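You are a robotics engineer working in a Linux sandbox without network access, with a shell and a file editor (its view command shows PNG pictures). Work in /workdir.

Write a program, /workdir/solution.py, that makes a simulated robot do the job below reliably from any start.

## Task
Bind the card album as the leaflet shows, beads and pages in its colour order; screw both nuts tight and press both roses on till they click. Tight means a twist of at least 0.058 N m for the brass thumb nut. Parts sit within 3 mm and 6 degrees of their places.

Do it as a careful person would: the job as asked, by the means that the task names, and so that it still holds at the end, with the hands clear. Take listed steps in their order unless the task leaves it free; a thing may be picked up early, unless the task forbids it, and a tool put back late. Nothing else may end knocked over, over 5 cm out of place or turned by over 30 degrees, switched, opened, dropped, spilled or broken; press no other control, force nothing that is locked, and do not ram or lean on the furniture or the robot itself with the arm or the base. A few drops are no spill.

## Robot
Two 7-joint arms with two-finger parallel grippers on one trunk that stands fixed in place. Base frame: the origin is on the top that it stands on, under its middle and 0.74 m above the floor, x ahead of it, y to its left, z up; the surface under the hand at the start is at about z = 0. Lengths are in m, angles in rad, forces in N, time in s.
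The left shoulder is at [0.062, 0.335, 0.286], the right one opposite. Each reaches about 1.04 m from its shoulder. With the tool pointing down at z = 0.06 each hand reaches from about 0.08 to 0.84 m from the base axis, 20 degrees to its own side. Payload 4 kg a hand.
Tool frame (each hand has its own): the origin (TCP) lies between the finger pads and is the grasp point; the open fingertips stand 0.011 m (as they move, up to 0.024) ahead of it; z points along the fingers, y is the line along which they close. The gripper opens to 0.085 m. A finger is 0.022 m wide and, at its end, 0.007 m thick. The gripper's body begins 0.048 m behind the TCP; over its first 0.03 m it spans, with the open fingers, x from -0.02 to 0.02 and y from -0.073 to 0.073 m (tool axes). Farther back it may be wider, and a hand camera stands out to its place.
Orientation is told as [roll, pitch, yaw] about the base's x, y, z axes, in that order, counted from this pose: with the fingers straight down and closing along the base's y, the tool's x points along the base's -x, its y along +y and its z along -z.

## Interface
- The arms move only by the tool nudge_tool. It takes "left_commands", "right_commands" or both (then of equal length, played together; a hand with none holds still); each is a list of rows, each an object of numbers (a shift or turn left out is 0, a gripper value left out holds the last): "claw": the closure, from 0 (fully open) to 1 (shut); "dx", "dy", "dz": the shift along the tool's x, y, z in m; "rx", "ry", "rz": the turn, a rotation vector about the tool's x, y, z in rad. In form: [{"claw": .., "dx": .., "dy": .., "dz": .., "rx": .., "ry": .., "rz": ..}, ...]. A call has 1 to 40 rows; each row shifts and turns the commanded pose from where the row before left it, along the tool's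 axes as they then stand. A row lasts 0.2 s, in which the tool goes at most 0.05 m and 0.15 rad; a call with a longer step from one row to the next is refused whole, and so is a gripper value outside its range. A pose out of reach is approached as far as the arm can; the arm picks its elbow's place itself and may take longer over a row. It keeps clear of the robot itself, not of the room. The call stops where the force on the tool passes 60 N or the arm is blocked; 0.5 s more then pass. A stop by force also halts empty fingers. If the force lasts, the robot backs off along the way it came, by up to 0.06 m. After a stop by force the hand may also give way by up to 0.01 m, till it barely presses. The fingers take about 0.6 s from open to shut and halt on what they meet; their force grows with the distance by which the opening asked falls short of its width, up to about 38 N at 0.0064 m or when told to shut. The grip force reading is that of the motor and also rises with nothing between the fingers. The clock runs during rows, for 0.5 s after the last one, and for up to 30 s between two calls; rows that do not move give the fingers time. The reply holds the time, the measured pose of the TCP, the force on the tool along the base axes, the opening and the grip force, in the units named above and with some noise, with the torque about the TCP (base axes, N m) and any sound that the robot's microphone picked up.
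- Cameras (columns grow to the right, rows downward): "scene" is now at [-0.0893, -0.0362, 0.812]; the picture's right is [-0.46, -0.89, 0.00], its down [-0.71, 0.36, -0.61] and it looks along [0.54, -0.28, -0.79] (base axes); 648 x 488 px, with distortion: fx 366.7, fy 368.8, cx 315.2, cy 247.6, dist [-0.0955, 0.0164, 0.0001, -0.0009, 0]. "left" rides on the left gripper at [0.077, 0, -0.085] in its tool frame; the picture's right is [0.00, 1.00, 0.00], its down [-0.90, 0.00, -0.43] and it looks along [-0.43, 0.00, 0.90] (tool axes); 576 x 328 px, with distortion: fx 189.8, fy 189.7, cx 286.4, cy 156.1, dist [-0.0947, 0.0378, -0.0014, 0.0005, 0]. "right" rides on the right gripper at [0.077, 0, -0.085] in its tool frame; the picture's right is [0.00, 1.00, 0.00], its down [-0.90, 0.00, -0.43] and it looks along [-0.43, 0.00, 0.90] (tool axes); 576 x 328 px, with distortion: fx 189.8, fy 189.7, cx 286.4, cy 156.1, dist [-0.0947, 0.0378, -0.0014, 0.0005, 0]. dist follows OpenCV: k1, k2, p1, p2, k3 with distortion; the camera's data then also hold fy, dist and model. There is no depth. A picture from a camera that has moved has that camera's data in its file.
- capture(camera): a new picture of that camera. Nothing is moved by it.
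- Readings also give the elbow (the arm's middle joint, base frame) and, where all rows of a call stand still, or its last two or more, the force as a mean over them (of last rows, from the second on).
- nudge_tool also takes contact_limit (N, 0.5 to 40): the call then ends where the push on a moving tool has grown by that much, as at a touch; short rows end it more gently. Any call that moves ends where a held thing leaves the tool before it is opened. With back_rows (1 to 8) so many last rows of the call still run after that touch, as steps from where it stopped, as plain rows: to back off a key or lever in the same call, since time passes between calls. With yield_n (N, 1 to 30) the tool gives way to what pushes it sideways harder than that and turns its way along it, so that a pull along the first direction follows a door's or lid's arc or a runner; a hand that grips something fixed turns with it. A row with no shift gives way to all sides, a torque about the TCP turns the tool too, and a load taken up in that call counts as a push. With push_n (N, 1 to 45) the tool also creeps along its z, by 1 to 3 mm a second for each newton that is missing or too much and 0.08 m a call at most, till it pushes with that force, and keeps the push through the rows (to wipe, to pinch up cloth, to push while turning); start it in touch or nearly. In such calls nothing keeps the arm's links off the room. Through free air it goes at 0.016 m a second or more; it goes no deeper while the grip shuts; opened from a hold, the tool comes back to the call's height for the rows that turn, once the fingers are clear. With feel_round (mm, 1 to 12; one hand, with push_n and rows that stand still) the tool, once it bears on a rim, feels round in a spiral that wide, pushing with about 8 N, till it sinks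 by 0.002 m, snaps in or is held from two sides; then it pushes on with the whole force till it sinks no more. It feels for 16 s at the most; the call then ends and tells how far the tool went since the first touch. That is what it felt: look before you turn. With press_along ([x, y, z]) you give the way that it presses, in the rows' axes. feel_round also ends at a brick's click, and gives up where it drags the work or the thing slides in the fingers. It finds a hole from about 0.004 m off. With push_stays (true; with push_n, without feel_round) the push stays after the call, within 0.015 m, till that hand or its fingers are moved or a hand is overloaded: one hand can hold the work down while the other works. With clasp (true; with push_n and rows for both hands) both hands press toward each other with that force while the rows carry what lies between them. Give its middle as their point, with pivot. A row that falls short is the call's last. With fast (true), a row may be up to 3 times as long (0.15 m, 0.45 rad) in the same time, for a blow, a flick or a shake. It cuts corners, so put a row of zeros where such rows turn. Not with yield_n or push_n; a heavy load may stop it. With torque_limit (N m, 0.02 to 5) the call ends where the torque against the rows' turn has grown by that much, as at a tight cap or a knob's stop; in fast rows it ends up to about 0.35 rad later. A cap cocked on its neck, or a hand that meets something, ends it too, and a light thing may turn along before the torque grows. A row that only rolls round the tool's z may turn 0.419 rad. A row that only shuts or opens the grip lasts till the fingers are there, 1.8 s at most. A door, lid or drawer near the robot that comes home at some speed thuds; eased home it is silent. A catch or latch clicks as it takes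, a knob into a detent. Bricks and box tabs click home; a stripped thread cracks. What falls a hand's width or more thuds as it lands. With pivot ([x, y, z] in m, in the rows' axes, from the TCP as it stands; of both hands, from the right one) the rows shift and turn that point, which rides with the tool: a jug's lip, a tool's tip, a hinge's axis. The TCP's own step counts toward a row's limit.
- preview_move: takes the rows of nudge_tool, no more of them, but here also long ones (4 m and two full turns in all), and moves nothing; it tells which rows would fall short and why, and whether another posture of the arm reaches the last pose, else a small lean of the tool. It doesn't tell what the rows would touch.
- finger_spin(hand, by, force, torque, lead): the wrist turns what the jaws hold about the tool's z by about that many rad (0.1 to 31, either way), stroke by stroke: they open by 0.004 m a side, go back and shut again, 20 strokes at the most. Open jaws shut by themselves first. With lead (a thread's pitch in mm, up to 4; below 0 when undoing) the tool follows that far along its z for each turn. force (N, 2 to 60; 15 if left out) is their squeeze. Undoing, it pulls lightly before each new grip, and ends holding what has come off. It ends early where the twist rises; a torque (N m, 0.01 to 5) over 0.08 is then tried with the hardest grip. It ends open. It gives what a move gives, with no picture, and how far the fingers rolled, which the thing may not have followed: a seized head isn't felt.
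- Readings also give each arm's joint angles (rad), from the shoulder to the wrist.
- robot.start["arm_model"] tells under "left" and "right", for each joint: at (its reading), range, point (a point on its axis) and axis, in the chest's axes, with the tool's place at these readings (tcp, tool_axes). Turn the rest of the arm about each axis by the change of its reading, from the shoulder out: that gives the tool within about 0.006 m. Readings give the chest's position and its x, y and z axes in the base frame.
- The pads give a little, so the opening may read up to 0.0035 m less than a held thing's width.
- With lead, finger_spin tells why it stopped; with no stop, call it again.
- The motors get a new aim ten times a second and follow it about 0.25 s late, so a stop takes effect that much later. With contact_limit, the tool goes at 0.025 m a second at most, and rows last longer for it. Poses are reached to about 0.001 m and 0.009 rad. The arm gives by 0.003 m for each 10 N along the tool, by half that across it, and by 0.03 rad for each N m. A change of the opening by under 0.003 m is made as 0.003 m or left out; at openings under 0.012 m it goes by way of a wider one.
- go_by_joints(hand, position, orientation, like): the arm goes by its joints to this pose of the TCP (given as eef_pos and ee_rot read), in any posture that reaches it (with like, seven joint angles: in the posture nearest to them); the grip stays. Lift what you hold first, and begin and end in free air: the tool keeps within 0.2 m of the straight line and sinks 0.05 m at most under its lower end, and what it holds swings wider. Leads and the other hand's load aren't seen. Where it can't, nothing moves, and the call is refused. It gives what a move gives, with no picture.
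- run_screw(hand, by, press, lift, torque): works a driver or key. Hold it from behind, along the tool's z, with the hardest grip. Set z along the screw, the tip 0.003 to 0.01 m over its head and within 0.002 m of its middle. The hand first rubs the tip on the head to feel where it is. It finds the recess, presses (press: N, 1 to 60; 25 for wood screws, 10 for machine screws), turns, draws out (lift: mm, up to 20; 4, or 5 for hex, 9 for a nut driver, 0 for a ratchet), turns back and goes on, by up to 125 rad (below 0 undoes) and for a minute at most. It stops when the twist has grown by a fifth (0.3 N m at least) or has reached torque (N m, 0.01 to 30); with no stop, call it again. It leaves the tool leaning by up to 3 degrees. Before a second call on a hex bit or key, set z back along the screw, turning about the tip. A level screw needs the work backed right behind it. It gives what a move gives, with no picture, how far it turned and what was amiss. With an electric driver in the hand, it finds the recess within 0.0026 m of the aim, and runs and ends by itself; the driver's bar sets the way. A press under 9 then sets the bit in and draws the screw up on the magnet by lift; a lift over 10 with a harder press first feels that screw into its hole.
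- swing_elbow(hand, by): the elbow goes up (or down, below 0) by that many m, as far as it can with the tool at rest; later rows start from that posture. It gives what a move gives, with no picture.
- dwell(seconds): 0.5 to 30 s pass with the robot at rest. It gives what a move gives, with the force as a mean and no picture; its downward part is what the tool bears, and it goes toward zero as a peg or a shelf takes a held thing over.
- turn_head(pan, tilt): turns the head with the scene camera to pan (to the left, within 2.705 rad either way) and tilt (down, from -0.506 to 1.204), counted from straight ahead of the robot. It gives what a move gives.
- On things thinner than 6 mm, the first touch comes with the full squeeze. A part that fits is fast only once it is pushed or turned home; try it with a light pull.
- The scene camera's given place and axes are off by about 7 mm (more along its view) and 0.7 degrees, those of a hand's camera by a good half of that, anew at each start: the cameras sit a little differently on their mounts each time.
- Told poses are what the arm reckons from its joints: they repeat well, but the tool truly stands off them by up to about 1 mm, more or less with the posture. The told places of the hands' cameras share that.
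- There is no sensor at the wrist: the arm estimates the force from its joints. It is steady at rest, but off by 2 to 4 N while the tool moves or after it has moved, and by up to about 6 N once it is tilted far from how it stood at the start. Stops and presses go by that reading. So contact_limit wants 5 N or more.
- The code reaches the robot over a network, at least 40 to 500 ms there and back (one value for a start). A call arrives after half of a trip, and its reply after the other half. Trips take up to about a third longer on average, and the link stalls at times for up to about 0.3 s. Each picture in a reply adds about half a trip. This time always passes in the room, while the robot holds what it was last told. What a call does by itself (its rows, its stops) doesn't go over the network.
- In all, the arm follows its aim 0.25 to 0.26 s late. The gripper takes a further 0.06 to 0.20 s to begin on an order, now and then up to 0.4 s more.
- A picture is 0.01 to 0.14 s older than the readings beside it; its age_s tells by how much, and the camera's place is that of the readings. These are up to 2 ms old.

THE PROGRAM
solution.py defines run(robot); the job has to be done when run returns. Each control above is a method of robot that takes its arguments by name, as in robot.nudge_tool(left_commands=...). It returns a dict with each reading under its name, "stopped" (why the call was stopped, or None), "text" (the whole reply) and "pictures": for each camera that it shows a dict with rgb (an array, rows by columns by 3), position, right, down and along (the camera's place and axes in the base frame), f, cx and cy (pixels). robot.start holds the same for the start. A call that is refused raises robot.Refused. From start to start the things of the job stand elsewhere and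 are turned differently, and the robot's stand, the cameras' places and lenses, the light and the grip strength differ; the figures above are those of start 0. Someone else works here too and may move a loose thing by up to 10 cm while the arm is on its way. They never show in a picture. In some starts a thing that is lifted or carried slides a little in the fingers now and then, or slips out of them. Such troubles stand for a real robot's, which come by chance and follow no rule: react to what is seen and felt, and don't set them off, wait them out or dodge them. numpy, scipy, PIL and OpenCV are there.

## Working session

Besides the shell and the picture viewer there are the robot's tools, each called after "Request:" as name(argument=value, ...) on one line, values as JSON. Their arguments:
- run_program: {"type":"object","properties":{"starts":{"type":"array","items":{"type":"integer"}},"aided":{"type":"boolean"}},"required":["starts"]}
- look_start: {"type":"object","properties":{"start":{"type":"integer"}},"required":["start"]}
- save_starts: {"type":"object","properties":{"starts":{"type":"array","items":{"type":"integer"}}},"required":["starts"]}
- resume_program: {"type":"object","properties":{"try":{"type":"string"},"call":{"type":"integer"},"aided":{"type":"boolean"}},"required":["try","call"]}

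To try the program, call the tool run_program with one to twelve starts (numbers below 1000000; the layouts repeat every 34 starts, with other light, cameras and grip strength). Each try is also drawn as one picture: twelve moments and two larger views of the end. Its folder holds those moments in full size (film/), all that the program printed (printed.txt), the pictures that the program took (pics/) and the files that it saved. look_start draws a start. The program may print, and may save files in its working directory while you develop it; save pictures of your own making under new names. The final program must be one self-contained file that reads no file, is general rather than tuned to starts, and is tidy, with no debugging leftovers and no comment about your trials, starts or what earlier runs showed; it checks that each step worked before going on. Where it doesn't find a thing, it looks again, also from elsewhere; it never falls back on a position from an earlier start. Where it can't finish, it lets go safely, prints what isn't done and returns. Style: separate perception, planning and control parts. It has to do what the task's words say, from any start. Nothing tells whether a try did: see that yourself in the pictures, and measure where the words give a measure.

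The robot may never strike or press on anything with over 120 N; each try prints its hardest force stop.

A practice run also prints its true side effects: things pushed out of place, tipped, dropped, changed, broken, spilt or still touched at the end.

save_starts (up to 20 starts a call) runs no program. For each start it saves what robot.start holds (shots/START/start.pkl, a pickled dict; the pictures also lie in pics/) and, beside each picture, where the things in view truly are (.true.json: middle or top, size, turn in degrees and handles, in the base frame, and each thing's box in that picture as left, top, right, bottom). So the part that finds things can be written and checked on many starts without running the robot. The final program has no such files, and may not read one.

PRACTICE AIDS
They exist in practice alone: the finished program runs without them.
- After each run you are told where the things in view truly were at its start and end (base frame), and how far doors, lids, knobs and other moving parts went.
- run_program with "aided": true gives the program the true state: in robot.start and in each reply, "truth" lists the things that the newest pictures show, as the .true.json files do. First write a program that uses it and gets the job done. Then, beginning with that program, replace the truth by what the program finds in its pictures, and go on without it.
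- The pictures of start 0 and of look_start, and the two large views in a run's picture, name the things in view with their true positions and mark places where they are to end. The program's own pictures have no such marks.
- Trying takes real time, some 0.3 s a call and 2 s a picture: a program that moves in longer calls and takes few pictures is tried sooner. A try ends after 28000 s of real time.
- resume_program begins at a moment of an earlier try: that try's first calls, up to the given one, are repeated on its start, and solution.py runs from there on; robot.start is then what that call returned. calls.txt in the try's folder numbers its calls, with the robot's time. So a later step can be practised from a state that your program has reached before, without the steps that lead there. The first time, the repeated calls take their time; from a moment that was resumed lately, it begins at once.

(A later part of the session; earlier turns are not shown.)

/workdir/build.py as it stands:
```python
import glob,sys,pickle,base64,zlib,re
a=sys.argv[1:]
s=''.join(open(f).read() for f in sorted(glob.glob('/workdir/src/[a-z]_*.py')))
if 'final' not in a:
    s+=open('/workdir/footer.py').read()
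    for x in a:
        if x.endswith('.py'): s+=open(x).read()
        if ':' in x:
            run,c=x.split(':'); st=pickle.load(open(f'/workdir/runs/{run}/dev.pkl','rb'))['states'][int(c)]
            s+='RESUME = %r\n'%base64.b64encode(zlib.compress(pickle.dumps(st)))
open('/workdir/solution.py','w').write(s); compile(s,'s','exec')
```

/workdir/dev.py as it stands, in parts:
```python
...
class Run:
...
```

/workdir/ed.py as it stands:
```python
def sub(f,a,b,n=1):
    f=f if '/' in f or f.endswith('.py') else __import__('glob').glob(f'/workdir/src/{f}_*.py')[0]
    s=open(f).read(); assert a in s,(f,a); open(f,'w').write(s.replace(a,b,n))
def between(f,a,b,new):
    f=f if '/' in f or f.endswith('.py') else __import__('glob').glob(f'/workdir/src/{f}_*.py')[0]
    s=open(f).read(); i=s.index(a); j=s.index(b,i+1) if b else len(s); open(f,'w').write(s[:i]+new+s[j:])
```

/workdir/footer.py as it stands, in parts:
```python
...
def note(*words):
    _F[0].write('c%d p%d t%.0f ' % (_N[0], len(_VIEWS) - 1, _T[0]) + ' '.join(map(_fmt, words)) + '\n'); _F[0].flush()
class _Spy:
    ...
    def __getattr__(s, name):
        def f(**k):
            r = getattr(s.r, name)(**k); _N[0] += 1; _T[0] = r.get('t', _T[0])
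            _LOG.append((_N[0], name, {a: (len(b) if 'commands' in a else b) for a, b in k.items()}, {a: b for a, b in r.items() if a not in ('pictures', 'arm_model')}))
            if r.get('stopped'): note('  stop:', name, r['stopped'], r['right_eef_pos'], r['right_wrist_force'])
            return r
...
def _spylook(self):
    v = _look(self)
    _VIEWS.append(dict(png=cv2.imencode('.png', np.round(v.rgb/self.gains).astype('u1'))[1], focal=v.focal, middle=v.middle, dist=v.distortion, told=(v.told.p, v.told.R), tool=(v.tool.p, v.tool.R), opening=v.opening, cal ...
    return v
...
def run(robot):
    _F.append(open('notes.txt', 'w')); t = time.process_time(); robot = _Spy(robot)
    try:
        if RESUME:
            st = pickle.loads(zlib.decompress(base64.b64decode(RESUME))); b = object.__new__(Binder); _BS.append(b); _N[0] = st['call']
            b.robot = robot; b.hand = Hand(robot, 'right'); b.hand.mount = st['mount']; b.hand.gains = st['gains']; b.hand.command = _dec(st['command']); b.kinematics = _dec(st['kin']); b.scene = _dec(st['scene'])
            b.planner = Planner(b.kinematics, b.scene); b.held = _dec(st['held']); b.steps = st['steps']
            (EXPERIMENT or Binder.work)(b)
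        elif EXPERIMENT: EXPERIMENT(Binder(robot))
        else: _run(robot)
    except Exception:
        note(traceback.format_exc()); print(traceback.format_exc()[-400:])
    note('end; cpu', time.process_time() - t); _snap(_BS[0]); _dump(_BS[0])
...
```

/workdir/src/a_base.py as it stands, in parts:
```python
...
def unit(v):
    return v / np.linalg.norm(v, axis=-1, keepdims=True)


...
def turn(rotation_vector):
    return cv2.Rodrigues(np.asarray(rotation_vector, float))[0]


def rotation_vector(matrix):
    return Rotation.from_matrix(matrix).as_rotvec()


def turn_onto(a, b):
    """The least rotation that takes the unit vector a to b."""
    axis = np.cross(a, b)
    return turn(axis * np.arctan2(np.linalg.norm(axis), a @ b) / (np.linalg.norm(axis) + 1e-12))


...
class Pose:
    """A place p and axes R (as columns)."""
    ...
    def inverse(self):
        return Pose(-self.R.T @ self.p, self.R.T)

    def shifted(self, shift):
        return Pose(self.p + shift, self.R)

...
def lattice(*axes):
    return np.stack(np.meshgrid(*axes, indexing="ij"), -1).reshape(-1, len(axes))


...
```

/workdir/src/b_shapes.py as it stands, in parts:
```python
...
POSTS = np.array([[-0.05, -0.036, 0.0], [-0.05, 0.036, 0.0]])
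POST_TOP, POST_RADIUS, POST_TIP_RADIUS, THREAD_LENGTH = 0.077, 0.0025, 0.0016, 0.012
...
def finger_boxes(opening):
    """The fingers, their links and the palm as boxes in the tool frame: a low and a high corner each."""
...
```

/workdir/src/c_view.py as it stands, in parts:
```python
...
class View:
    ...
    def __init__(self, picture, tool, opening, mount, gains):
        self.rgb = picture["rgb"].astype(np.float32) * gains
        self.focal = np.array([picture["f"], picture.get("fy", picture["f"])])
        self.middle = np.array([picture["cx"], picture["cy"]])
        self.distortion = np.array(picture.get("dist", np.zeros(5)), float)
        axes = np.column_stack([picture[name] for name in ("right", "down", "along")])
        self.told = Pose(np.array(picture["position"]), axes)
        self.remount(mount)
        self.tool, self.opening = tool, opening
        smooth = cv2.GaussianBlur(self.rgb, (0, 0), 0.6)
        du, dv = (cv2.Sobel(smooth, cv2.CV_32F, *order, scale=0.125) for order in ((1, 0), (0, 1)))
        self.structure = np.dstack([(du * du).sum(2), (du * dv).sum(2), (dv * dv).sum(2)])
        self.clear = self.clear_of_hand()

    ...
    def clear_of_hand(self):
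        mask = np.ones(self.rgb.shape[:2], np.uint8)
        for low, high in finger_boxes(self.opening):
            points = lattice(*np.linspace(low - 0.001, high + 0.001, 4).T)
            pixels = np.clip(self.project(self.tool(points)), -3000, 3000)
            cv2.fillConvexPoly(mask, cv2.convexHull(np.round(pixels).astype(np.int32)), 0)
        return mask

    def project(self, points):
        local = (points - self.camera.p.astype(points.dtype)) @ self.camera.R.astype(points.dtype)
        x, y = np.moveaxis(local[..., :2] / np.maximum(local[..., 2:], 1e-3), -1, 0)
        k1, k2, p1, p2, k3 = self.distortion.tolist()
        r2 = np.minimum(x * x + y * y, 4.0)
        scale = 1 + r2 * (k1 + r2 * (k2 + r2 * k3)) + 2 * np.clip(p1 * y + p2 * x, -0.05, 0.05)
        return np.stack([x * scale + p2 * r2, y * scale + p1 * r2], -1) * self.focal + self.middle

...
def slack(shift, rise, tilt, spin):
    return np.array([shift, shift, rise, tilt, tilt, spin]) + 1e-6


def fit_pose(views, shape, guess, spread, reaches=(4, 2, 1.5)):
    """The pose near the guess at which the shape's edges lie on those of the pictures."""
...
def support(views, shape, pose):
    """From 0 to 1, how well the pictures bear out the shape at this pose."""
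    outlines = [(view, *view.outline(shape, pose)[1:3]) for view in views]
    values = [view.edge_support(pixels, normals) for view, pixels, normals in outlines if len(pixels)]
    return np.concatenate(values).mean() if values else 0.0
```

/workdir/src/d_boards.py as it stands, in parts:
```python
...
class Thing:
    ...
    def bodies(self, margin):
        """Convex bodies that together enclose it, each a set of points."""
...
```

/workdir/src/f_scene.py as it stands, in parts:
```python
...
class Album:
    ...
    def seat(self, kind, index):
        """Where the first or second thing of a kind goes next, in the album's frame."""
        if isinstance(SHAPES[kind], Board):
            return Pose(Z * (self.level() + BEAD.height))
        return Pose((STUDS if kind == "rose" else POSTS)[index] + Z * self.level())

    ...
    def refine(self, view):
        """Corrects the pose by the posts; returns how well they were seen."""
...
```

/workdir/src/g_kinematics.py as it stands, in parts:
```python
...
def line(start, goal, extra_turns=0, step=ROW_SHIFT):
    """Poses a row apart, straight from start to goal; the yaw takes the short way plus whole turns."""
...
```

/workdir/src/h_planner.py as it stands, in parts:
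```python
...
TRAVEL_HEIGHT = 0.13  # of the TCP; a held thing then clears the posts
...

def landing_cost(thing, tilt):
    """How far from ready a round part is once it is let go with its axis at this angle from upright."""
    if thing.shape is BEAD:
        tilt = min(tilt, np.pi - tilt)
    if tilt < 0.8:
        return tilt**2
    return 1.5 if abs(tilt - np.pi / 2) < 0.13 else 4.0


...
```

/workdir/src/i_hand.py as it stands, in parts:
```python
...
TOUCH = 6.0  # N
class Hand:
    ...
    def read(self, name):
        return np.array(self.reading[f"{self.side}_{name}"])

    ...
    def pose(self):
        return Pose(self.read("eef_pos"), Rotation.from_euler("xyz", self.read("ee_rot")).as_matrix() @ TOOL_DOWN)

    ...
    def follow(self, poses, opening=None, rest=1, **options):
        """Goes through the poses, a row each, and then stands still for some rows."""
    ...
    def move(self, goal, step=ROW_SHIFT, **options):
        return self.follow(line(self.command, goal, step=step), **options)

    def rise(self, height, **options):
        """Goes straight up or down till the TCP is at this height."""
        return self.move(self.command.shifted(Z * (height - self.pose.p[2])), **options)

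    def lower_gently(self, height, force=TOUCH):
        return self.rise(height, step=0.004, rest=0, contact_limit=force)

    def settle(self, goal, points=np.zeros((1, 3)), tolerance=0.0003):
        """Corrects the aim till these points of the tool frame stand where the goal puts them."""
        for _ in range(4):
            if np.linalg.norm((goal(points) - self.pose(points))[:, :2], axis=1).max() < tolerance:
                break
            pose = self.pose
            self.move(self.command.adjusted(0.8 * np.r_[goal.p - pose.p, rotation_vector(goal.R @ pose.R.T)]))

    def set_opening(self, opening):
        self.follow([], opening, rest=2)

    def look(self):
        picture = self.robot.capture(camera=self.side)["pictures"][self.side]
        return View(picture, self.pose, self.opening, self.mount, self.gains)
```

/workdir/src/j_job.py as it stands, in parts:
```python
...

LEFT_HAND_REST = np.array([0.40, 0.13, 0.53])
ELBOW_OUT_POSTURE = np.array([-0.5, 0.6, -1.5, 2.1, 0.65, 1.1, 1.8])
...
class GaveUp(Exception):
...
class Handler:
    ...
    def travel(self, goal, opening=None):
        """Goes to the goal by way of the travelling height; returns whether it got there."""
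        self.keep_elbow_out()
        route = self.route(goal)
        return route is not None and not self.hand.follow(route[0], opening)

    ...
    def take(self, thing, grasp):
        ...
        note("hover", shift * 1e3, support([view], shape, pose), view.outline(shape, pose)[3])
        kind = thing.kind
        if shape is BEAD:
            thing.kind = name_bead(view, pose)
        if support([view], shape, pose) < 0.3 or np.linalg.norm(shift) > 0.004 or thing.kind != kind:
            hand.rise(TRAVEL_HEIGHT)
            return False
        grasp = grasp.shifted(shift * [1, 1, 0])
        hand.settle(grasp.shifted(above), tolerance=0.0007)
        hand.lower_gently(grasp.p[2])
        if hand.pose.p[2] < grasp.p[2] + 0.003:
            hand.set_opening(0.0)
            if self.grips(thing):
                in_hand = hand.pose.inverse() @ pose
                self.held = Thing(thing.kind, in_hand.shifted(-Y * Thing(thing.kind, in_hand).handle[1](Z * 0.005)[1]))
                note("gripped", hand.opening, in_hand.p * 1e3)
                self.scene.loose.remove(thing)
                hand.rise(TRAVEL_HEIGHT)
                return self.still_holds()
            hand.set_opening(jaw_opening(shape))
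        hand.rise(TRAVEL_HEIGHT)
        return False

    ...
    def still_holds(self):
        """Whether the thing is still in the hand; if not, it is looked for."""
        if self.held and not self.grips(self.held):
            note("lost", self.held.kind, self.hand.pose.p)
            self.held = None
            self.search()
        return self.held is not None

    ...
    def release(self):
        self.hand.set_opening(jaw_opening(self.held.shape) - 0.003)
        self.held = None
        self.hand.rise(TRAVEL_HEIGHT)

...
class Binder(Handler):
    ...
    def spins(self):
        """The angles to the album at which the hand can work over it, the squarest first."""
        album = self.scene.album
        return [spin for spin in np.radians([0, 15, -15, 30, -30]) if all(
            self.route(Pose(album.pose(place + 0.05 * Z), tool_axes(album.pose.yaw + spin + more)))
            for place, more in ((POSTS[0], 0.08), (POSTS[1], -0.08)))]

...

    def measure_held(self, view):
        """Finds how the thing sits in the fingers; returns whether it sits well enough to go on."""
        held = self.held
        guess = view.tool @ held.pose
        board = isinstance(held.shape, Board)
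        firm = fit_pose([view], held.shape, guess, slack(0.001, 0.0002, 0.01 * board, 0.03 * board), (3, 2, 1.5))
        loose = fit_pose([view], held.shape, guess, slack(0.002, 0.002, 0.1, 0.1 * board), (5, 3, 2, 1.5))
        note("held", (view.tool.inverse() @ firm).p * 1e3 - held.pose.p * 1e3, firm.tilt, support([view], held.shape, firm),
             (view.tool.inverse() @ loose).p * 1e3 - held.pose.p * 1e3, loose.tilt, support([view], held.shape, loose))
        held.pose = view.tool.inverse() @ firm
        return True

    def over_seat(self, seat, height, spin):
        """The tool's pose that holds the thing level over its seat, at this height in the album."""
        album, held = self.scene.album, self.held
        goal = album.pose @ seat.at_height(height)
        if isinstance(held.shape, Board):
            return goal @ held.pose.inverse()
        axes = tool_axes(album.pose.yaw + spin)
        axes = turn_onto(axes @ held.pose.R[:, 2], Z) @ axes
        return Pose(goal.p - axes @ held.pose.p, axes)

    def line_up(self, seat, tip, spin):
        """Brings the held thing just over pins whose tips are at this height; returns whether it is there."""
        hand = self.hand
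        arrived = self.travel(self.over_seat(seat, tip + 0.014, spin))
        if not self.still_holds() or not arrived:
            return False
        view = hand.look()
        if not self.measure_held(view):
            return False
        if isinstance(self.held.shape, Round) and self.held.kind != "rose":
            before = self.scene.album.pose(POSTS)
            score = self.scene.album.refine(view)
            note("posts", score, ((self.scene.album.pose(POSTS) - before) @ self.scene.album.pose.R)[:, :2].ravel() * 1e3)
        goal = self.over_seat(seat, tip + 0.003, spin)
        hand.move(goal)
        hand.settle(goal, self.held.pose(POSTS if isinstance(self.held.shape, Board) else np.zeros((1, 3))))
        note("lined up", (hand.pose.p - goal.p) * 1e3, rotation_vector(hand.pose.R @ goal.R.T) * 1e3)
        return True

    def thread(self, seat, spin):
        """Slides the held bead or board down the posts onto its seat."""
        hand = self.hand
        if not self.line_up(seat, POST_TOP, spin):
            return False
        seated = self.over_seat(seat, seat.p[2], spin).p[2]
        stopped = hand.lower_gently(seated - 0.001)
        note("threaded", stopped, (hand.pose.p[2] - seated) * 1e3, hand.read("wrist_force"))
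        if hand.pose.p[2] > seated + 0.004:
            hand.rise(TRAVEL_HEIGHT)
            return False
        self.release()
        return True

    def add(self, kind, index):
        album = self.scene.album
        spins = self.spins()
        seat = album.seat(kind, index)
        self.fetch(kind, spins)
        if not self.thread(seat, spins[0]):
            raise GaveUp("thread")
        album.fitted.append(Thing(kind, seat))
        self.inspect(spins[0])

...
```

```bash
cd /workdir; cut -d' ' -f4- runs/010_start0/notes.txt
```

```text
0 [0, 0, 0] [-0.5, -0.5, -0.1] [0.0, 0.0, 2.0] [0.3, -0.5, 0.7]
y+ [0, 0.3, 0] [0.2, 0.2, -0.3] [0.0, 0.0, 2.0] [0.3, -1.0, 1.1]
y+ [0, 0.3, 0] [0.2, -0.1, -0.2] [0.0, 0.0, 2.0] [0.3, -0.9, 1.0]
y+ [0, 0.3, 0] [0.1, -0.4, -0.2] [0.0, 0.0, 2.0] [0.3, -1.0, 1.0]
y+ [0, 0.3, 0] [-0.1, 0.8, -0.4] [0.0, 0.0, 2.0] [0.4, -0.6, 1.4]
y+ [0, 0.3, 0] [-0.1, 0.5, -0.4] [0.0, 0.0, 2.0] [0.4, -0.6, 1.5]
y+ [0, 0.3, 0] [-0.1, 0.2, -0.4] [0.0, 0.0, 2.0] [0.3, -0.7, 1.5]
y+ [0, 0.3, 0] [-0.1, -0.1, -0.4] [0.0, 0.0, 2.0] [0.4, -0.7, 1.5]
y- [0, -0.3, 0] [-0.1, 0.2, -0.4] [0.0, 0.0, 2.0] [0.3, -0.7, 1.5]
y- [0, -0.3, 0] [-0.1, 0.5, -0.4] [0.0, 0.0, 2.0] [0.3, -0.7, 1.6]
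y- [0, -0.3, 0] [-0.1, 0.8, -0.4] [0.0, 0.0, 2.0] [0.4, -0.6, 1.6]
y- [0, -0.3, 0] [0.0, 0.7, -0.4] [0.0, 0.0, 2.0] [0.0, -0.2, 0.9]
y- [0, -0.3, 0] [0.0, 0.9, -0.4] [0.0, 0.0, 2.0] [0.0, -0.2, 0.9]
y- [0, -0.3, 0] [-0.9, 0.1, -0.3] [0.0, 0.0, 2.0] [0.6, -0.2, 0.1]
y- [0, -0.3, 0] [-0.9, 0.4, -0.3] [0.0, 0.0, 2.0] [0.6, -0.3, 0.1]
x+ [0.3, 0, 0] [0.0, 0.0, -0.1] [0.0, 0.0, 2.0] [0.4, 0.3, 0.7]
x+ [0.3, 0, 0] [-0.3, 0.0, 0.0] [0.0, 0.0, 2.0] [0.5, 0.3, 0.8]
x+ [0.3, 0, 0] [-0.6, 0.0, 0.0] [0.0, 0.0, 2.0] [0.4, 0.3, 0.8]
x+ [0.3, 0, 0] [-0.2, 0.3, -0.4] [0.0, 0.0, 2.0] [-0.2, -0.9, 0.8]
x+ [0.3, 0, 0] [-0.4, 0.3, -0.3] [0.0, 0.0, 2.0] [-0.2, -0.9, 0.7]
down [0, 0, -4] [-0.2, 0.1, 0.1] [0.0, 0.0, 2.0] [-0.1, -0.7, 1.3]
down [0, 0, -4] [-0.2, 0.6, -0.3] [0.0, 0.0, 2.0] [-0.3, 0.0, 0.5]
down [0, 0, -4] [0.0, 0.8, 0.0] [0.0, 0.0, 2.0] [-0.3, -1.5, 1.1]
down [0, 0, -4] [0.0, 0.5, -0.3] [0.0, 0.0, 2.0] [0.4, -0.2, 0.8]
down [0, 0, -4] [-0.3, 0.4, -0.2] [0.0, 0.0, 2.0] [1.2, 0.8, 1.2]
down [0, 0, -4] [0.0, 0.2, 0.1] [0.0, 0.0, 2.0] [0.5, -0.6, 1.0]
dy [0, 0.5, -4] [-0.6, 0.1, 0.0] [0.0, 0.0, 2.0] [0.4, -1.1, 1.4]
dy [0, 0.5, -4] [-0.1, 0.6, 0.0] [0.0, 0.0, 2.0] [-0.3, -0.5, 0.9]
dy [0, 0.5, -4] [0.1, 0.0, -0.3] [0.0, 0.0, 2.0] [0.9, -0.8, 0.9]
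dy [0, -0.5, -4] [-0.2, 0.5, 0.2] [0.0, 0.0, 2.0] [-0.8, -0.4, 1.4]
dy [0, -0.5, -4] [-0.3, 0.1, -0.3] [0.0, 0.0, 2.0] [-0.8, 0.6, 0.8]
dy [0, -0.5, -4] [-0.5, 0.5, -0.2] [0.0, 0.0, 2.0] [0.0, -0.2, 0.4]
dx [-0.5, 0, -4] [-0.2, 0.2, -0.2] [0.0, 0.0, 2.0] [0.2, -0.4, 1.3]
dx [-0.5, 0, -4] [0.2, 0.4, -0.1] [0.0, 0.0, 2.0] [-0.7, -0.6, 1.0]
dx [-0.5, 0, -4] [-0.7, -0.1, -0.6] [0.0, 0.0, 2.0] [0.8, -0.4, 0.4]
up [0, 0, 20] [-0.5, 0.4, 0.2] [0.0, 0.0, 2.0] [0.1, -0.7, -0.9]
dn [0, 0, -20] [-0.3, 0.0, -0.4] [0.0, 0.0, 2.0] [0.5, -0.2, 1.0]
up [0, 0, 20] [-0.5, 0.0, 0.1] [0.0, 0.0, 2.0] [-0.1, 0.1, 0.4]
dn [0, 0, -20] [0.0, 0.1, -0.1] [0.0, 0.0, 2.0] [0.1, -0.6, 1.4]
up [0, 0, 20] [-0.5, 0.7, 0.4] [0.0, 0.0, 2.0] [0.4, -0.7, 0.1]
dn [0, 0, -20] [-0.2, -0.1, -0.7] [0.0, 0.0, 2.0] [0.0, 0.9, 1.7]
up [0, 0, 20] [-0.5, 0.2, 0.4] [0.0, 0.0, 2.0] [0.2, -0.8, 0.9]
slow [0, 0, -20] [-0.2, 0.0, -0.1] [0.0, 0.0, 2.0] [0.5, 0.4, 1.0]
up [0, 0, 20] [-0.4, -0.1, -0.1] [0.0, 0.0, 2.0] [-0.1, -0.8, 0.2]
slow [0, 0, -20] [-0.1, 0.4, 0.1] [0.0, 0.0, 2.0] [0.0, -0.4, 0.5]
up [0, 0, 20] [-0.4, 0.2, -0.1] [0.0, 0.0, 2.0] [1.0, -0.8, 0.0]
slow [0, 0, -20] [-0.7, 0.2, -0.4] [0.0, 0.0, 2.0] [0.4, -0.1, 1.1]
up [0, 0, 20] [-0.2, 0.1, 0.1] [0.0, 0.0, 2.0] [0.7, -0.3, 0.2]
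limit [0, 0, -20] [-0.1, 0.4, -0.2] [0.0, 0.0, 2.0] [1.3, 0.0, 1.4]
up [0, 0, 20] [-0.4, 0.2, 0.0] [0.0, 0.0, 2.0] [0.6, -0.1, 0.7]
limit [0, 0, -20] [-0.3, 0.1, -0.3] [0.0, 0.0, 2.0] [-0.5, 0.0, 1.3]
up [0, 0, 20] [0.0, 0.0, 0.0] [0.0, 0.0, 2.0] [-0.2, -0.2, 0.3]
limit [0, 0, -20] [-0.7, 0.4, 0.4] [0.0, 0.0, 2.0] [-0.1, -1.2, 1.1]
rest [0, 0, 0] [-0.4, 0.3, 0.8] [0.0, 0.0, 2.0] [-0.1, -1.2, 1.1]
up [0, 0, 20] [-0.1, 0.2, -0.1] [0.0, 0.0, 2.0] [-1.2, -1.0, 0.5]
side [10, 10, 0] [0.1, 0.0, -0.4] [0.0, 0.0, 2.0] [0.2, 0.4, 1.1]
side [-10, -10, 0] [-0.8, 0.3, -0.1] [0.0, 0.0, 2.0] [0.8, 0.5, 1.4]
dn [0, 0, -20] [-0.7, 0.2, -0.6] [-0.0, 2.0, 2.0] [0.2, -0.3, 1.5]
up [0, 0, 20] [-0.5, -0.2, -0.1] [0.0, 0.0, 2.0] [1.5, -0.1, 0.0]
side [10, 10, 0] [-0.6, 0.2, -0.4] [0.0, 0.0, 2.0] [0.0, 0.2, 1.3]
side [-10, -10, 0] [-0.3, -0.2, 0.0] [0.0, -2.0, 2.0] [-0.2, -0.5, -0.5]
dn [0, 0, -20] [-0.8, 0.4, -0.4] [0.0, 0.0, 2.0] [-0.1, -0.5, 1.4]
up [0, 0, 20] [-0.1, 0.1, -0.1] [0.0, 0.0, 2.0] [-0.5, 0.0, 0.6]
side [10, 10, 0] [0.1, 0.3, -0.4] [-0.0, 2.0, 2.0] [-0.1, -1.5, 0.5]
side [-10, -10, 0] [0.0, 0.5, 0.0] [0.0, -2.0, 2.0] [-0.1, -0.2, 1.5]
dn [0, 0, -20] [-0.8, 0.4, -0.4] [0.0, 0.0, 2.0] [-0.1, 0.5, 0.5]
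end; cpu 0.361
```

```bash
cd /workdir; python - <<'E'
from ed import *
between('i','    def settle','    def set_opening','''    def press_down(self, height, force):
        """Goes down to this height, on through stops by force for as long as it gets further."""
        before = np.inf
        while height + 0.0025 < self.pose.p[2] < before - 0.0015:
            before = self.pose.p[2]
            self.lower_gently(height, force)
        return self.pose.p[2] < height + 0.0035

    def approach(self, goal, points=np.zeros((1, 3)), tolerance=0.0007):
        """Comes down to the goal, and again with a better aim if these tool points stand beside their places."""
        aim = goal
        self.move(aim)
        for _ in range(3):
            error = (goal(points) - self.pose(points)) * [1, 1, 0]
            if np.linalg.norm(error, axis=1).max() < tolerance:
                break
            aim = aim.shifted(0.5 * error.mean(0))
            self.follow([aim.shifted(0.005 * Z), aim])

''')
sub('j','''        hand.settle(grasp.shifted(above), tolerance=0.0007)
        hand.lower_gently(grasp.p[2])
''','''        hand.follow(line(hand.command, grasp, step=0.004), rest=0, contact_limit=TOUCH)
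        in_hand = hand.pose.inverse() @ pose.shifted(GRIP_LIFT * Z)
''')
sub('j','''                in_hand = hand.pose.inverse() @ pose
                self.held = Thing(thing.kind, in_hand.shifted(-Y * Thing(thing.kind, in_hand).handle[1](Z * 0.005)[1]))
                note("gripped", hand.opening, in_hand.p * 1e3)
''','''                self.held = centred(Thing(thing.kind, in_hand))
                note("gripped", hand.opening, self.held.pose.p * 1e3, in_hand.p * 1e3)
''')
sub('j','LEFT_HAND_REST =','GRIP_LIFT = 0.0006  # a thing rises by so much as the fingers squeeze it\nLEFT_HAND_REST =')
sub('h','def landing_cost','''def centred(thing):
    """A thing in the tool frame, once the shutting fingers have squared it up between them."""
    shape, handle = thing.handle
    middle, axis = handle(Z * shape.shoulder / 2), handle.R[:, 2]
    squared = unit(axis * [1, 0, 1]) if abs(axis[1]) < 0.6 else Y * np.sign(axis[1])
    return Thing(thing.kind, Pose(middle * [1, 0, 1], turn_onto(axis, squared)) @ thing.pose.shifted(-middle))


def landing_cost''')
between('j','    def measure_held','    def over_seat','''    def measure_held(self, view):
        """Finds how the thing sits in the fingers; returns whether it sits well enough to go on."""
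        held = self.held
        guess = view.tool @ held.pose
        board = isinstance(held.shape, Board)
        firm = fit_pose([view], held.shape, guess, slack(0.0005, 0.0007, 0.01 * board, 0.03 * board), (3, 2, 1.5))
        loose = fit_pose([view], held.shape, guess, slack(0.002, 0.002, 0.1, 0.1 * board), (5, 3, 2, 1.5))
        note("held", (view.tool.inverse() @ firm).p * 1e3 - held.pose.p * 1e3, firm.tilt, support([view], held.shape, firm),
             (view.tool.inverse() @ loose).p * 1e3 - held.pose.p * 1e3, loose.tilt, support([view], held.shape, loose))
        held.pose = view.tool.inverse() @ firm
        return True

''')
between('j','    def line_up','    def add','''    def line_up(self, seat, tip, spin):
        """Brings the held thing just over pins whose tips are at this height; returns whether it is there."""
        hand, album, board = self.hand, self.scene.album, isinstance(self.held.shape, Board)
        aside = album.pose.R @ X * (0.022 if board else self.held.shape.radius)
        arrived = self.travel(self.over_seat(seat, tip + 0.008, spin).shifted(aside))
        if not self.still_holds() or not arrived:
            return False
        view = hand.look()
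        if not self.measure_held(view):
            return False
        if self.held.kind != "rose":
            before = album.pose(POSTS)
            view.hide(Thing(self.held.kind, view.tool @ self.held.pose).bodies(0.0005))
            score = album.refine(view)
            note("posts", score, ((album.pose(POSTS) - before) @ album.pose.R)[:, :2].ravel() * 1e3)
        goal = self.over_seat(seat, tip + 0.003, spin)
        hand.approach(goal, self.held.pose(POSTS if board else np.zeros((1, 3))))
        note("lined up", (hand.pose.p - goal.p) * 1e3, rotation_vector(hand.pose.R @ goal.R.T) * 1e3)
        return True

    def thread(self, seat, spin):
        """Slides the held bead or board down the posts onto its seat."""
        hand = self.hand
        if not self.line_up(seat, POST_TOP, spin):
            return False
        seated = self.over_seat(seat, seat.p[2], spin).p[2]
        if isinstance(self.held.shape, Board):
            hand.lower_gently(hand.pose.p[2] - 0.009)
            self.measure_held(hand.look())
        done = hand.press_down(seated - 0.001, 8.0)
        note("threaded", done, (hand.pose.p[2] - seated) * 1e3, hand.read("wrist_force"))
        if not done:
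            hand.rise(TRAVEL_HEIGHT)
            return False
        self.release()
        return True

''')
between('c','        self.clear = self.clear_of_hand()','    def project','''        self.clear = np.ones(self.rgb.shape[:2], np.uint8)
        self.hide([tool(lattice(*np.linspace(low - 0.001, high + 0.001, 4).T)) for low, high in finger_boxes(opening)])

    def remount(self, mount):
        """Corrects the told place of the camera by a shift and turn in its own axes."""
        self.camera = self.told @ Pose(mount[:3], turn(mount[3:]))

    def hide(self, bodies):
        """Leaves out of account the pixels that show these convex bodies, each a set of points."""
        for points in bodies:
            pixels = np.clip(self.project(points), -3000, 3000)
            cv2.fillConvexPoly(self.clear, cv2.convexHull(np.round(pixels).astype(np.int32)), 0)

''')
sub('c','        self.tool, self.opening = tool, opening\n','        self.tool = tool\n')
sub('footer.py','opening=v.opening','opening=self.opening')
sub('footer.py',"note('  stop:', name, r['stopped'],","note('  stop:', name, r['stopped'][:70],")
sub('footer.py',"print(traceback.format_exc()[-400:])","print(traceback.format_exc()[-80:])")
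sub('j','''        if not self.thread(seat, spins[0]):
            raise GaveUp("thread")''','''        if kind in ("nut", "rose") or not any(self.held and self.thread(seat, spins[0]) for _ in range(3)):
            raise GaveUp("thread")''')
E
python build.py
```

```text
(no output)
```

Request:
run_program(starts=[0,117], aided=true)

```text
start 0: the program ran to its end; ended at 827 s after 360 calls; force stops 1, the hardest at 70 N; side effects: none; picture: runs/011_start0/film.png
truly, at the start (base frame, m): album back cover middle [0.56, -0.15, 0.044], turned 0.0 degrees; spacer bead middle [0.522, -0.04, 0.011], turned 46.0 degrees; spacer bead middle [0.673, -0.388, 0.005], turned -113.0 degrees; album page middle [0.803, -0.091, 0.012], turned -47.0 degrees; spacer bead middle [0.794, -0.364, 0.011], turned -126.0 degrees; spacer bead middle [0.383, -0.358, 0.011], turned -155.0 degrees; album page middle [0.27, -0.329, 0.012], turned 59.0 degrees; spacer bead middle [0.423, -0.022, 0.011], turned 118.0 degrees; spacer bead middle [0.68, -0.171, 0.011], turned -171.0 degrees; album page middle [0.281, -0.137, 0.012], turned -159.0 degrees; spacer bead middle [0.448, -0.343, 0.011], turned -100.0 degrees; spacer bead middle [0.706, -0.353, 0.011], turned 132.0 degrees; album page middle [0.89, -0.298, 0.012], turned 7.0 degrees; spacer bead middle [0.684, -0.253, 0.011], turned 177.0 degrees; spacer bead middle [0.381, -0.291, 0.011], turned -86.0 degrees; album front cover middle [0.56, -0.31, 0.013], turned 1.0 degrees
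truly, at the end (base frame, m): album back cover middle [0.749, -0.185, 0.044], turned 9.0 degrees; spacer bead middle [0.705, -0.228, 0.016], turned 56.0 degrees; spacer bead middle [0.673, -0.388, 0.005], turned -113.0 degrees; album page middle [0.749, -0.185, 0.027], turned 9.0 degrees; spacer bead middle [0.794, -0.364, 0.011], turned -126.0 degrees; spacer bead middle [0.383, -0.358, 0.011], turned -155.0 degrees; album page middle [0.759, -0.186, 0.04], turned 133.0 degrees; spacer bead middle [0.423, -0.022, 0.011], turned 118.0 degrees; spacer bead middle [0.694, -0.157, 0.016], turned -162.0 degrees; album page middle [0.281, -0.137, 0.012], turned -159.0 degrees; spacer bead middle [0.705, -0.228, 0.028], turned -100.0 degrees; spacer bead middle [0.694, -0.158, 0.028], turned 142.0 degrees; album page middle [0.89, -0.298, 0.012], turned 7.0 degrees; spacer bead middle [0.684, -0.253, 0.011], turned 177.0 degrees; spacer bead middle [0.381, -0.291, 0.011], turned -86.0 degrees; album front cover middle [0.56, -0.31, 0.013], turned 1.0 degrees
eUp(f"no {kind} could be taken")
<run_path>.GaveUp: no blue page could be taken

start 117: the program ran to its end; ended at 204 s after 117 calls; force stops 0; side effects: album bead is still touched; picture: runs/011_start117/film.png
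truly, at the start (base frame, m): album back cover middle [0.56, -0.15, 0.044], turned 0.0 degrees; spacer bead middle [0.378, -0.146, 0.011], turned -121.0 degrees; spacer bead middle [0.716, -0.246, 0.011], turned -111.0 degrees; album page middle [0.888, -0.081, 0.012], turned -71.0 degrees; spacer bead middle [0.749, -0.172, 0.011], turned -16.0 degrees; spacer bead middle [0.339, -0.367, 0.011], turned -145.0 degrees; album page middle [0.229, -0.295, 0.012], turned 146.0 degrees; spacer bead middle [0.704, -0.1, 0.011], turned -59.0 degrees; spacer bead middle [0.792, -0.364, 0.011], turned -82.0 degrees; album page middle [0.285, -0.115, 0.012], turned 1.0 degrees; spacer bead middle [0.427, -0.181, 0.011], turned 121.0 degrees; spacer bead middle [0.661, -0.31, 0.011], turned -178.0 degrees; album page middle [0.835, -0.275, 0.012], turned -2.0 degrees; spacer bead middle [0.42, -0.275, 0.011], turned -101.0 degrees; spacer bead middle [0.469, -0.264, 0.011], turned -102.0 degrees; album front cover middle [0.56, -0.31, 0.013], turned 1.0 degrees
truly, at the end (base frame, m): album back cover middle [0.558, -0.15, 0.044], turned -1.0 degrees; spacer bead middle [0.378, -0.146, 0.011], turned -121.0 degrees; spacer bead middle [0.716, -0.246, 0.011], turned -111.0 degrees; album page middle [0.558, -0.15, 0.027], turned -1.0 degrees; spacer bead middle [0.749, -0.172, 0.011], turned -16.0 degrees; spacer bead middle [0.339, -0.367, 0.011], turned -145.0 degrees; album page middle [0.229, -0.295, 0.012], turned 146.0 degrees; spacer bead middle [0.509, -0.113, 0.016], turned -66.0 degrees; spacer bead middle [0.792, -0.364, 0.011], turned -82.0 degrees; album page middle [0.285, -0.115, 0.012], turned 1.0 degrees; spacer bead middle [0.507, -0.185, 0.109],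 turned 105.0 degrees; spacer bead middle [0.661, -0.31, 0.011], turned -178.0 degrees; album page middle [0.835, -0.275, 0.012], turned -2.0 degrees; spacer bead middle [0.42, -0.275, 0.011], turned -101.0 degrees; spacer bead middle [0.507, -0.185, 0.016], turned -102.0 degrees; album front cover middle [0.56, -0.31, 0.013], turned 1.0 degrees
ion.py", line 1601, in add
    raise GaveUp("thread")
<run_path>.GaveUp: thread
```

```bash
cd /workdir; cut -c1-200 runs/011_start0/notes.txt | head -90
```

```text
c18 p7 t41 leaflet 0.416 ['pink bead', 'green page', 'white bead', 'blue page', 'pink bead', 'yellow page', 'white bead', 'purple page', 'pink bead']
c18 p7 t41 swing 1.516 0.185
c21 p8 t54 album [ 0.0145 -0.0668  0.    ] 1.346 [-0.16   -0.0794 -0.2512] 0.006 0.775
c21 p8 t54 ===== pink bead 0
c21 p8 t54 swing 0.355 -0.036
c24 p9 t59 examined pink bead [ 0.5225 -0.0388  0.006 ] 0.000 0.907
c26 p10 t61 hover [-0.0104 -0.3894 -0.0148] 0.857 1.000
c26 p10 t61 flank [0.48 0.1 ]
c28 p10 t66 gripped 0.017 [ 0.09 -0.   25.15] [ 0.09 -0.6  25.15]
c31 p11 t70 held [0.0988 0.3802 0.6898] 0.000 0.610 [-1.04  0.49  2.28] 0.034 0.645
c31 p11 t70 posts 0.650 [-0.39 -0.02 -0.29 -0.02]
c32 p11 t72 lined up [ 0.3248 -0.2233 -0.3379] [-0.  -0.  -1.8]
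c33 p11 t77 threaded True 0.662 [0.2 0.  5.7]
c37 p12 t83 album [0.1874 0.1604 0.    ] -0.283 [-0.0584 -0.1639 -0.133 ] 0.003 0.761
c37 p12 t83 ===== pink bead 1
c39 p13 t85 examined pink bead [ 0.6806 -0.1705  0.006 ] 0.000 0.894
c41 p14 t88 hover [ 0.2039  0.2327 -0.0083] 0.854 1.000
c41 p14 t88 flank [0.47 0.12]
c43 p14 t93 gripped 0.017 [-0.09 -0.   25.14] [-0.09  0.83 25.14]
c46 p15 t97 held [0.1807 0.4442 0.7653] 0.001 0.603 [-0.94  0.74  2.59] 0.035 0.626
c46 p15 t97 posts 0.649 [ 0.03  0.08 -0.39  0.08]
c47 p15 t99 lined up [-0.59 -0.42 -1.01] [ 2.   -0.99 -0.34]
c48 p15 t103 threaded True 0.391 [-0.4 -1.3  5.5]
c52 p16 t110 album [-0.0065 -0.0686  0.    ] -3.912 [-0.1264 -0.2402 -0.1845] 0.004 0.799
c52 p16 t110 ===== green page 0
c54 p17 t113 examined green page [ 0.8036 -0.09    0.0054] 0.000 0.829
c54 p17 t113 bring near green page 10.000 -20.000
c56 p18 t116 hover [-0.0658 -0.2995  0.3805] 0.823 0.936
c58 p18 t120 gripped 0.022 [38.71 24.05 17.9 ] [38.71 24.64 17.9 ]
c59 p18 t122   stop: nudge_tool stopped in row 4 (right hand): the held thing left the tool; the comma [0.8373, -0.1091, 0.1304] [0.5, 0.9, -0.2]
c59 p18 t122 lost green page [ 0.8373 -0.1091  0.1304]
c61 p19 t127 swing 0.193 -0.048
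c74 p25 t157 swing 0.327 -0.045
c77 p26 t168 examined green page [ 0.8143 -0.0903  0.0055] 0.043 0.840
c77 p26 t168 bring near green page 0.000 -30.000
c77 p26 t168 swing 1.053 0.052
c80 p27 t174 hover [0.0377 0.3466 0.2161] 0.745 0.904
c82 p27 t179 gripped 0.022 [43.38 17.54 11.05] [43.4  17.67 11.09]
c89 p28 t193 examined green page [ 0.7016 -0.1367  0.0056] 0.080 0.920
c91 p29 t196 hover [ 0.1441 -0.1338 -0.1632] 0.918 0.910
c93 p29 t200 gripped 0.022 [ 36.8  -12.05  27.  ] [ 36.8  -12.62  27.02]
c96 p30 t206 held [-0.75  0.46  1.41] 0.003 0.843 [-0.76  0.52  1.45] 0.002 0.844
c96 p30 t206 posts 0.738 [ 0.05 -0.14  0.07 -0.14]
c97 p30 t208 lined up [ 0.16 -0.46 -1.38] [1.84 2.11 1.44]
c99 p31 t210 held [ 0.1989 -0.3348 -0.5877] 0.003 0.864 [ 0.2012 -0.37   -0.6016] 0.004 0.864
c100 p31 t214 threaded True -0.083 [-0.9  0.   2.7]
c104 p32 t220 album [ 0.186  -0.0055  0.    ] 1.556 [ 0.0987 -0.2499  0.0019] 0.002 0.792
c104 p32 t220 ===== white bead 0
c106 p33 t223 examined white bead [ 0.4486 -0.3422  0.006 ] 0.000 0.931
c108 p34 t226 hover [0.0861 0.2599 0.0005] 0.886 1.000
c108 p34 t226 flank [ 0.   -0.09]
c110 p34 t230 gripped 0.017 [-0.21 -0.   23.32] [-0.21 -0.8  23.32]
c113 p35 t234 held [0.3898 0.4542 0.8644] 0.003 0.447 [0.15 0.44 1.71] 0.033 0.464
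c113 p35 t234 posts 0.699 [-0.25 -0.08 -0.19 -0.08]
c114 p35 t236 lined up [ 0.54  0.17 -1.88] [ 2.   -2.    3.15]
c115 p35 t240 threaded True 0.418 [ 0.  -1.1  4.9]
c119 p36 t246 album [0.5504 0.3393 0.    ] 0.877 [ 0.0791 -0.1454  0.1415] 0.005 0.789
c119 p36 t246 ===== white bead 1
c121 p37 t249 examined white bead [ 0.7064 -0.3525  0.006 ] 0.000 0.940
c123 p38 t252 hover [ 0.1731  0.1544 -0.024 ] 0.914 1.000
c123 p38 t252 flank [ 0.   -0.09]
c125 p38 t257 gripped 0.017 [-0.57 -0.   22.94] [-0.57  0.34 22.94]
c128 p39 t262 held [0.2029 0.5587 0.6236] 0.002 0.403 [-0.1   0.87  1.49] 0.036 0.422
c128 p39 t262 posts 0.652 [-0.41  0.11 -0.71  0.11]
c129 p39 t264 lined up [0.1367 0.2691 0.7397] [-0.01  2.    2.09]
c130 p39 t268 threaded True 0.740 [-0.4 -1.1  4.5]
c134 p40 t273 album [ 0.4075 -0.3236  0.    ] -7.237 [ 0.0877 -0.1678  0.2623] 0.006 0.773
c134 p40 t273 ===== blue page 0
c136 p41 t277 examined blue page [ 0.2706 -0.328   0.0057] 0.343 0.912
c136 p41 t277 bring near blue page 0.000 10.000
c138 p42 t280 hover [ 0.1269 -0.1052  0.1298] 0.884 0.862
c140 p42 t285 gripped 0.022 [  1.89 -37.42  32.26] [  1.85 -38.08  32.45]
c142 p42 t296   stop: nudge_tool stopped in row 40 (right hand): the force on the tool passed its limit [0.6955, -0.1716, 0.1099] [-1.1, -1.4, 3.6]
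c144 p43 t305 swing 0.349 -0.042
c157 p49 t334 swing 0.373 -0.040
c160 p50 t344 swing 1.361 0.131
c165 p52 t353 swing 1.008 0.049
c170 p54 t367 swing 0.143 -0.032
c177 p57 t384 swing 1.313 0.107
c190 p63 t412 swing 0.331 -0.046
c193 p64 t423 swing 1.472 0.145
c202 p68 t444 swing 0.377 -0.027
c209 p71 t462 swing 1.223 0.101
c214 p73 t471 swing 1.006 0.048
c219 p75 t485 swing 0.139 -0.031
c226 p78 t503 swing 1.231 0.098
c231 p80 t513 swing 1.022 0.054
c234 p81 t520 swing 0.368 -0.039
c241 p84 t537 swing 0.375 -0.041
c244 p85 t546 swing 1.398 0.141
```

```bash
cd /workdir; cut -c1-170 runs/011_start117/notes.txt | head -70 | tail -62; cat > t4.py <<'E'
from dev import *
r=Run('011_start0')
print([(l[0],round(l[3]['right_eef_pos'][2]*1e3-130,1)) for l in r.log[:140] if 'right_eef_pos' in l[3] and abs(l[3]['right_eef_pos'][2]-.13)<.004])
for l in r.log[55:59]: print(l[0],l[2],l[3]['text'][:600])
E
python t4.py
```

```text
c28 p10 t67 gripped 0.016 [-0.5   0.   24.96] [-0.5  -0.59 24.96]
c31 p11 t71 held [0.049  0.6105 0.3868] 0.000 0.635 [-0.1697  0.7269  0.9107] 0.035 0.656
c31 p11 t71 posts 0.665 [ 0.13 -0.05 -0.01 -0.05]
c32 p11 t72 lined up [ 0.1069  0.1912 -0.15  ] [-0.    0.   -3.02]
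c33 p11 t77 threaded True 0.950 [-0.6  0.1  6. ]
c37 p12 t82 album [-0.3388  0.3086  0.    ] -7.431 [-0.1423 -0.104   0.0841] 0.006 0.769
c37 p12 t82 ===== pink bead 1
c39 p13 t84 examined pink bead [ 0.7031 -0.0994  0.006 ] 0.000 0.921
c41 p14 t86 hover [ 0.2565 -0.0513 -0.033 ] 0.881 1.000
c41 p14 t86 flank [0.47 0.11]
c43 p14 t89 gripped 0.016 [-0.19  0.   25.47] [-0.19 -0.05 25.47]
c46 p15 t93 held [-0.3029  0.4243  0.116 ] 0.001 0.648 [-1.17  0.86  1.59] 0.045 0.684
c46 p15 t93 posts 0.635 [ 0.25 -0.47  0.23 -0.47]
c47 p15 t94 lined up [-0.5443  0.3902 -0.1871] [-0.    0.   -2.88]
c48 p15 t96   stop: nudge_tool stopped in row 6 (right hand): the force on the tool changed by as muc [0.5085, -0.1125, 0.1005] [-1.2, 0.6, 1.4]
c49 p15 t98   stop: nudge_tool stopped in row 3 (right hand): the force on the tool changed by as muc [0.5086, -0.1125, 0.1005] [-0.4, 1.1, 0.3]
c49 p15 t98 threaded False 64.413 [-0.4  1.1  0.3]
c52 p16 t100 held [-0.0696  0.312   0.3623] 0.002 0.632 [-0.55  0.46  1.08] 0.020 0.642
c52 p16 t100 posts 0.622 [-0.62  0.61 -0.44  0.61]
c54 p16 t103 lined up [-0.4358 -0.4161 -0.3494] [0.01 2.   1.65]
c55 p16 t108   stop: nudge_tool stopped in row 20 (right hand): the force on the tool changed by as mu [0.5084, -0.1132, 0.0373] [-0.8, 0.0, 1.7]
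c55 p16 t108 threaded True 0.851 [-0.8  0.   1.7]
c59 p17 t112 album [-0.3824  0.3037  0.    ] 6.247 [-0.132  -0.0214 -0.0325] 0.008 0.768
c59 p17 t112 ===== green page 0
c61 p18 t118 examined green page [ 0.8877 -0.08    0.0061] 0.425 0.865
c61 p18 t118 bring near green page -140.000 40.000
c63 p19 t121 hover [-0.4751 -0.3177  0.0041] 0.831 0.670
c65 p19 t124 gripped 0.022 [-14.6  -38.29  29.5 ] [-14.6  -38.49  29.49]
c68 p19 t132   stop: nudge_tool stopped in row 4 (right hand): the force on the tool changed by as muc [0.6973, -0.1271, 0.0389] [-1.6, 2.3, -0.9]
c70 p19 t135 swing 0.070 -0.064
c74 p20 t149 examined green page [ 0.6922 -0.0874  0.0058] 0.477 0.918
c76 p21 t152 hover [ 0.2485 -0.5033  0.2874] 0.906 0.910
c78 p21 t155 gripped 0.022 [ 37.15 -12.11  27.06] [ 37.15 -11.63  27.09]
c81 p22 t160 held [-0.62  0.81  1.19] 0.008 0.852 [-0.64  0.88  1.22] 0.009 0.853
c81 p22 t160 posts 0.703 [0.4  0.41 0.36 0.41]
c84 p22 t164 lined up [ 0.2291  0.3353 -0.1792] [-4.82 -2.21 -3.29]
c86 p23 t165 held [ 0.1267 -0.0803 -0.3013] 0.008 0.870 [ 0.1301 -0.0844 -0.2983] 0.008 0.870
c87 p23 t169 threaded True 0.721 [-0.5 -0.3  2.9]
c91 p24 t173 album [-0.0388 -0.2078  0.    ] -1.372 [0.0382 0.0443 0.5589] 0.005 0.847
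c91 p24 t173 ===== white bead 0
c93 p25 t175 examined white bead [ 0.4267 -0.18    0.006 ] 0.000 0.919
c95 p26 t177 hover [ 0.3064  0.0009 -0.0266] 0.926 1.000
c95 p26 t177 flank [ 0.01 -0.08]
c97 p26 t181 gripped 0.016 [-0.2   0.   25.26] [-0.2  -0.9  25.26]
c100 p27 t184 held [-0.0679  0.6577  0.0912] 0.004 0.402 [-0.1846  0.8975  0.7339] 0.038 0.427
c100 p27 t184 posts 0.668 [ 0.07  0.06 -0.1   0.06]
c101 p27 t186 lined up [-0.183   0.3805 -0.0501] [-2.    0.   -6.19]
c102 p27 t187   stop: nudge_tool stopped in row 5 (right hand): the force on the tool changed by as muc [0.5087, -0.184, 0.1003] [-0.2, 1.2, 0.3]
c103 p27 t188   stop: nudge_tool stopped in row 3 (right hand): the force on the tool changed by as muc [0.5087, -0.184, 0.1003] [-0.9, 1.3, 1.9]
c103 p27 t188 threaded False 51.950 [-0.9  1.3  1.9]
c106 p28 t191 held [-0.0193  0.2526  0.1611] 0.001 0.459 [-0.0342  0.2398  0.5477] 0.029 0.474
c106 p28 t191 posts 0.699 [-0.3   0.38 -0.18  0.38]
c107 p28 t192 lined up [ 0.14   -0.6514  0.0888] [-1.   -0.    5.53]
c108 p28 t194   stop: nudge_tool stopped in row 5 (right hand): the force on the tool changed by as muc [0.5076, -0.1843, 0.1] [0.0, -0.3, 1.5]
c109 p28 t195   stop: nudge_tool stopped in row 3 (right hand): the force on the tool changed by as muc [0.5076, -0.1843, 0.0996] [0.5, 0.1, 1.3]
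c109 p28 t195 threaded False 51.089 [0.5 0.1 1.3]
c112 p29 t198 held [-0.277   0.2072 -0.2309] 0.002 0.514 [-0.4417  0.2901  0.2356] 0.024 0.512
c112 p29 t198 posts 0.681 [-0.3   0.02 -0.15  0.02]
c114 p29 t200 lined up [0.2234 0.0328 0.3196] [-2.    0.01 -1.27]
c115 p29 t202   stop: nudge_tool stopped in row 5 (right hand): the force on the tool changed by as muc [0.508, -0.1851, 0.1001] [0.1, -0.1, 1.4]
c116 p29 t203   stop: nudge_tool stopped in row 3 (right hand): the force on the tool changed by as muc [0.5079, -0.1851, 0.1001] [-0.2, -0.3, 1.4]
c116 p29 t203 threaded False 51.820 [-0.2 -0.3  1.4]
[(20, 0.3), (22, -0.1), (23, 0.0), (29, 0.3), (35, -1.4), (36, -1.2), (38, -1.1), (44, 0.1), (50, -1.3), (51, -1.6), (53, -1.6), (59, 0.4), (76, -0.6), (78, -0.3), (83, -0.7), (87, 1.2), (88, -0.6), (94, -0.3), (102, 0.7), (103, -1.2), (105, -1.6), (111, 0.6), (117, -1.6), (118, -2.7), (120, -2.2), (126, -0.1), (132, -0.7), (133, 0.6), (135, 1.3)]
56 {'camera': 'right'} taken
57 {'right_commands': 6, 'contact_limit': 6.0} t: 118.8
left_eef_pos: [0.3998, 0.1299, 0.5282]
left_ee_rot: [-0.003, -0.007, 0.0]
left_wrist_force: [-0.2, -0.5, -2.1]
left_wrist_torque: [0.11, -0.01, 0.14]
left_gripper_width: 0.0853
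left_gripper_force: 0.0
left_joint angles: [0.518, 0.274, -0.017, 0.812, 0.005, 2.047, 2.609]
left_elbow: [0.1609, 0.2779, 0.691]
right_eef_pos: [0.8377, -0.1092, 0.0365]
right_ee_rot: [-0.004, -0.347, 0.175]
right_wrist_force: [1.6, 0.4, 0.6]
right_wrist_torque: [0.0, 0.43, 0.12]
right_gripper_width: 0.0335
right_gripper_force: 0.1
right_joint angles: [0.129, 1.354, -0.789, 0.557, 0.916, 1.065, 2.751]
right_el
58 {'right_commands': 2} t: 120.4
left_eef_pos: [0.3998, 0.1299, 0.5281]
left_ee_rot: [-0.003, -0.007, 0.0]
left_wrist_force: [-0.1, -0.5, -2.1]
left_mean force: [-0.2, -0.56, -2.12]
left_wrist_torque: [0.12, 0.01, 0.15]
left_gripper_width: 0.0853
left_gripper_force: 0.0
left_joint angles: [0.518, 0.274, -0.017, 0.812, 0.005, 2.047, 2.609]
left_elbow: [0.1609, 0.2779, 0.691]
right_eef_pos: [0.8376, -0.1091, 0.0367]
right_ee_rot: [-0.004, -0.345, 0.175]
right_wrist_force: [1.3, 0.5, 0.5]
right_mean force: [1.52, 0.51, 0.66]
right_wrist_torque: [-0.02, 0.4, 0.11]
right_gripper_width: 0.0216
right_gripper_force: 37.5
rig
59 {'right_commands': 4} t: 122.2
left_eef_pos: [0.3998, 0.1299, 0.5281]
left_ee_rot: [-0.003, -0.007, 0.0]
left_wrist_force: [-0.1, -0.6, -2.1]
left_wrist_torque: [0.12, 0.0, 0.15]
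left_gripper_width: 0.0853
left_gripper_force: 0.1
left_joint angles: [0.518, 0.274, -0.017, 0.812, 0.005, 2.047, 2.609]
left_elbow: [0.162, 0.2778, 0.6911]
right_eef_pos: [0.8373, -0.1091, 0.1304]
right_ee_rot: [-0.004, -0.347, 0.176]
right_wrist_force: [0.5, 0.9, -0.2]
right_wrist_torque: [-0.15, 0.27, -0.18]
right_gripper_width: 0.0
right_gripper_force: 30.7
right_joint angles: [0.161, 1.262, -0.803, 0.435, 0.862, 1.237, 2.829]
right_el
```

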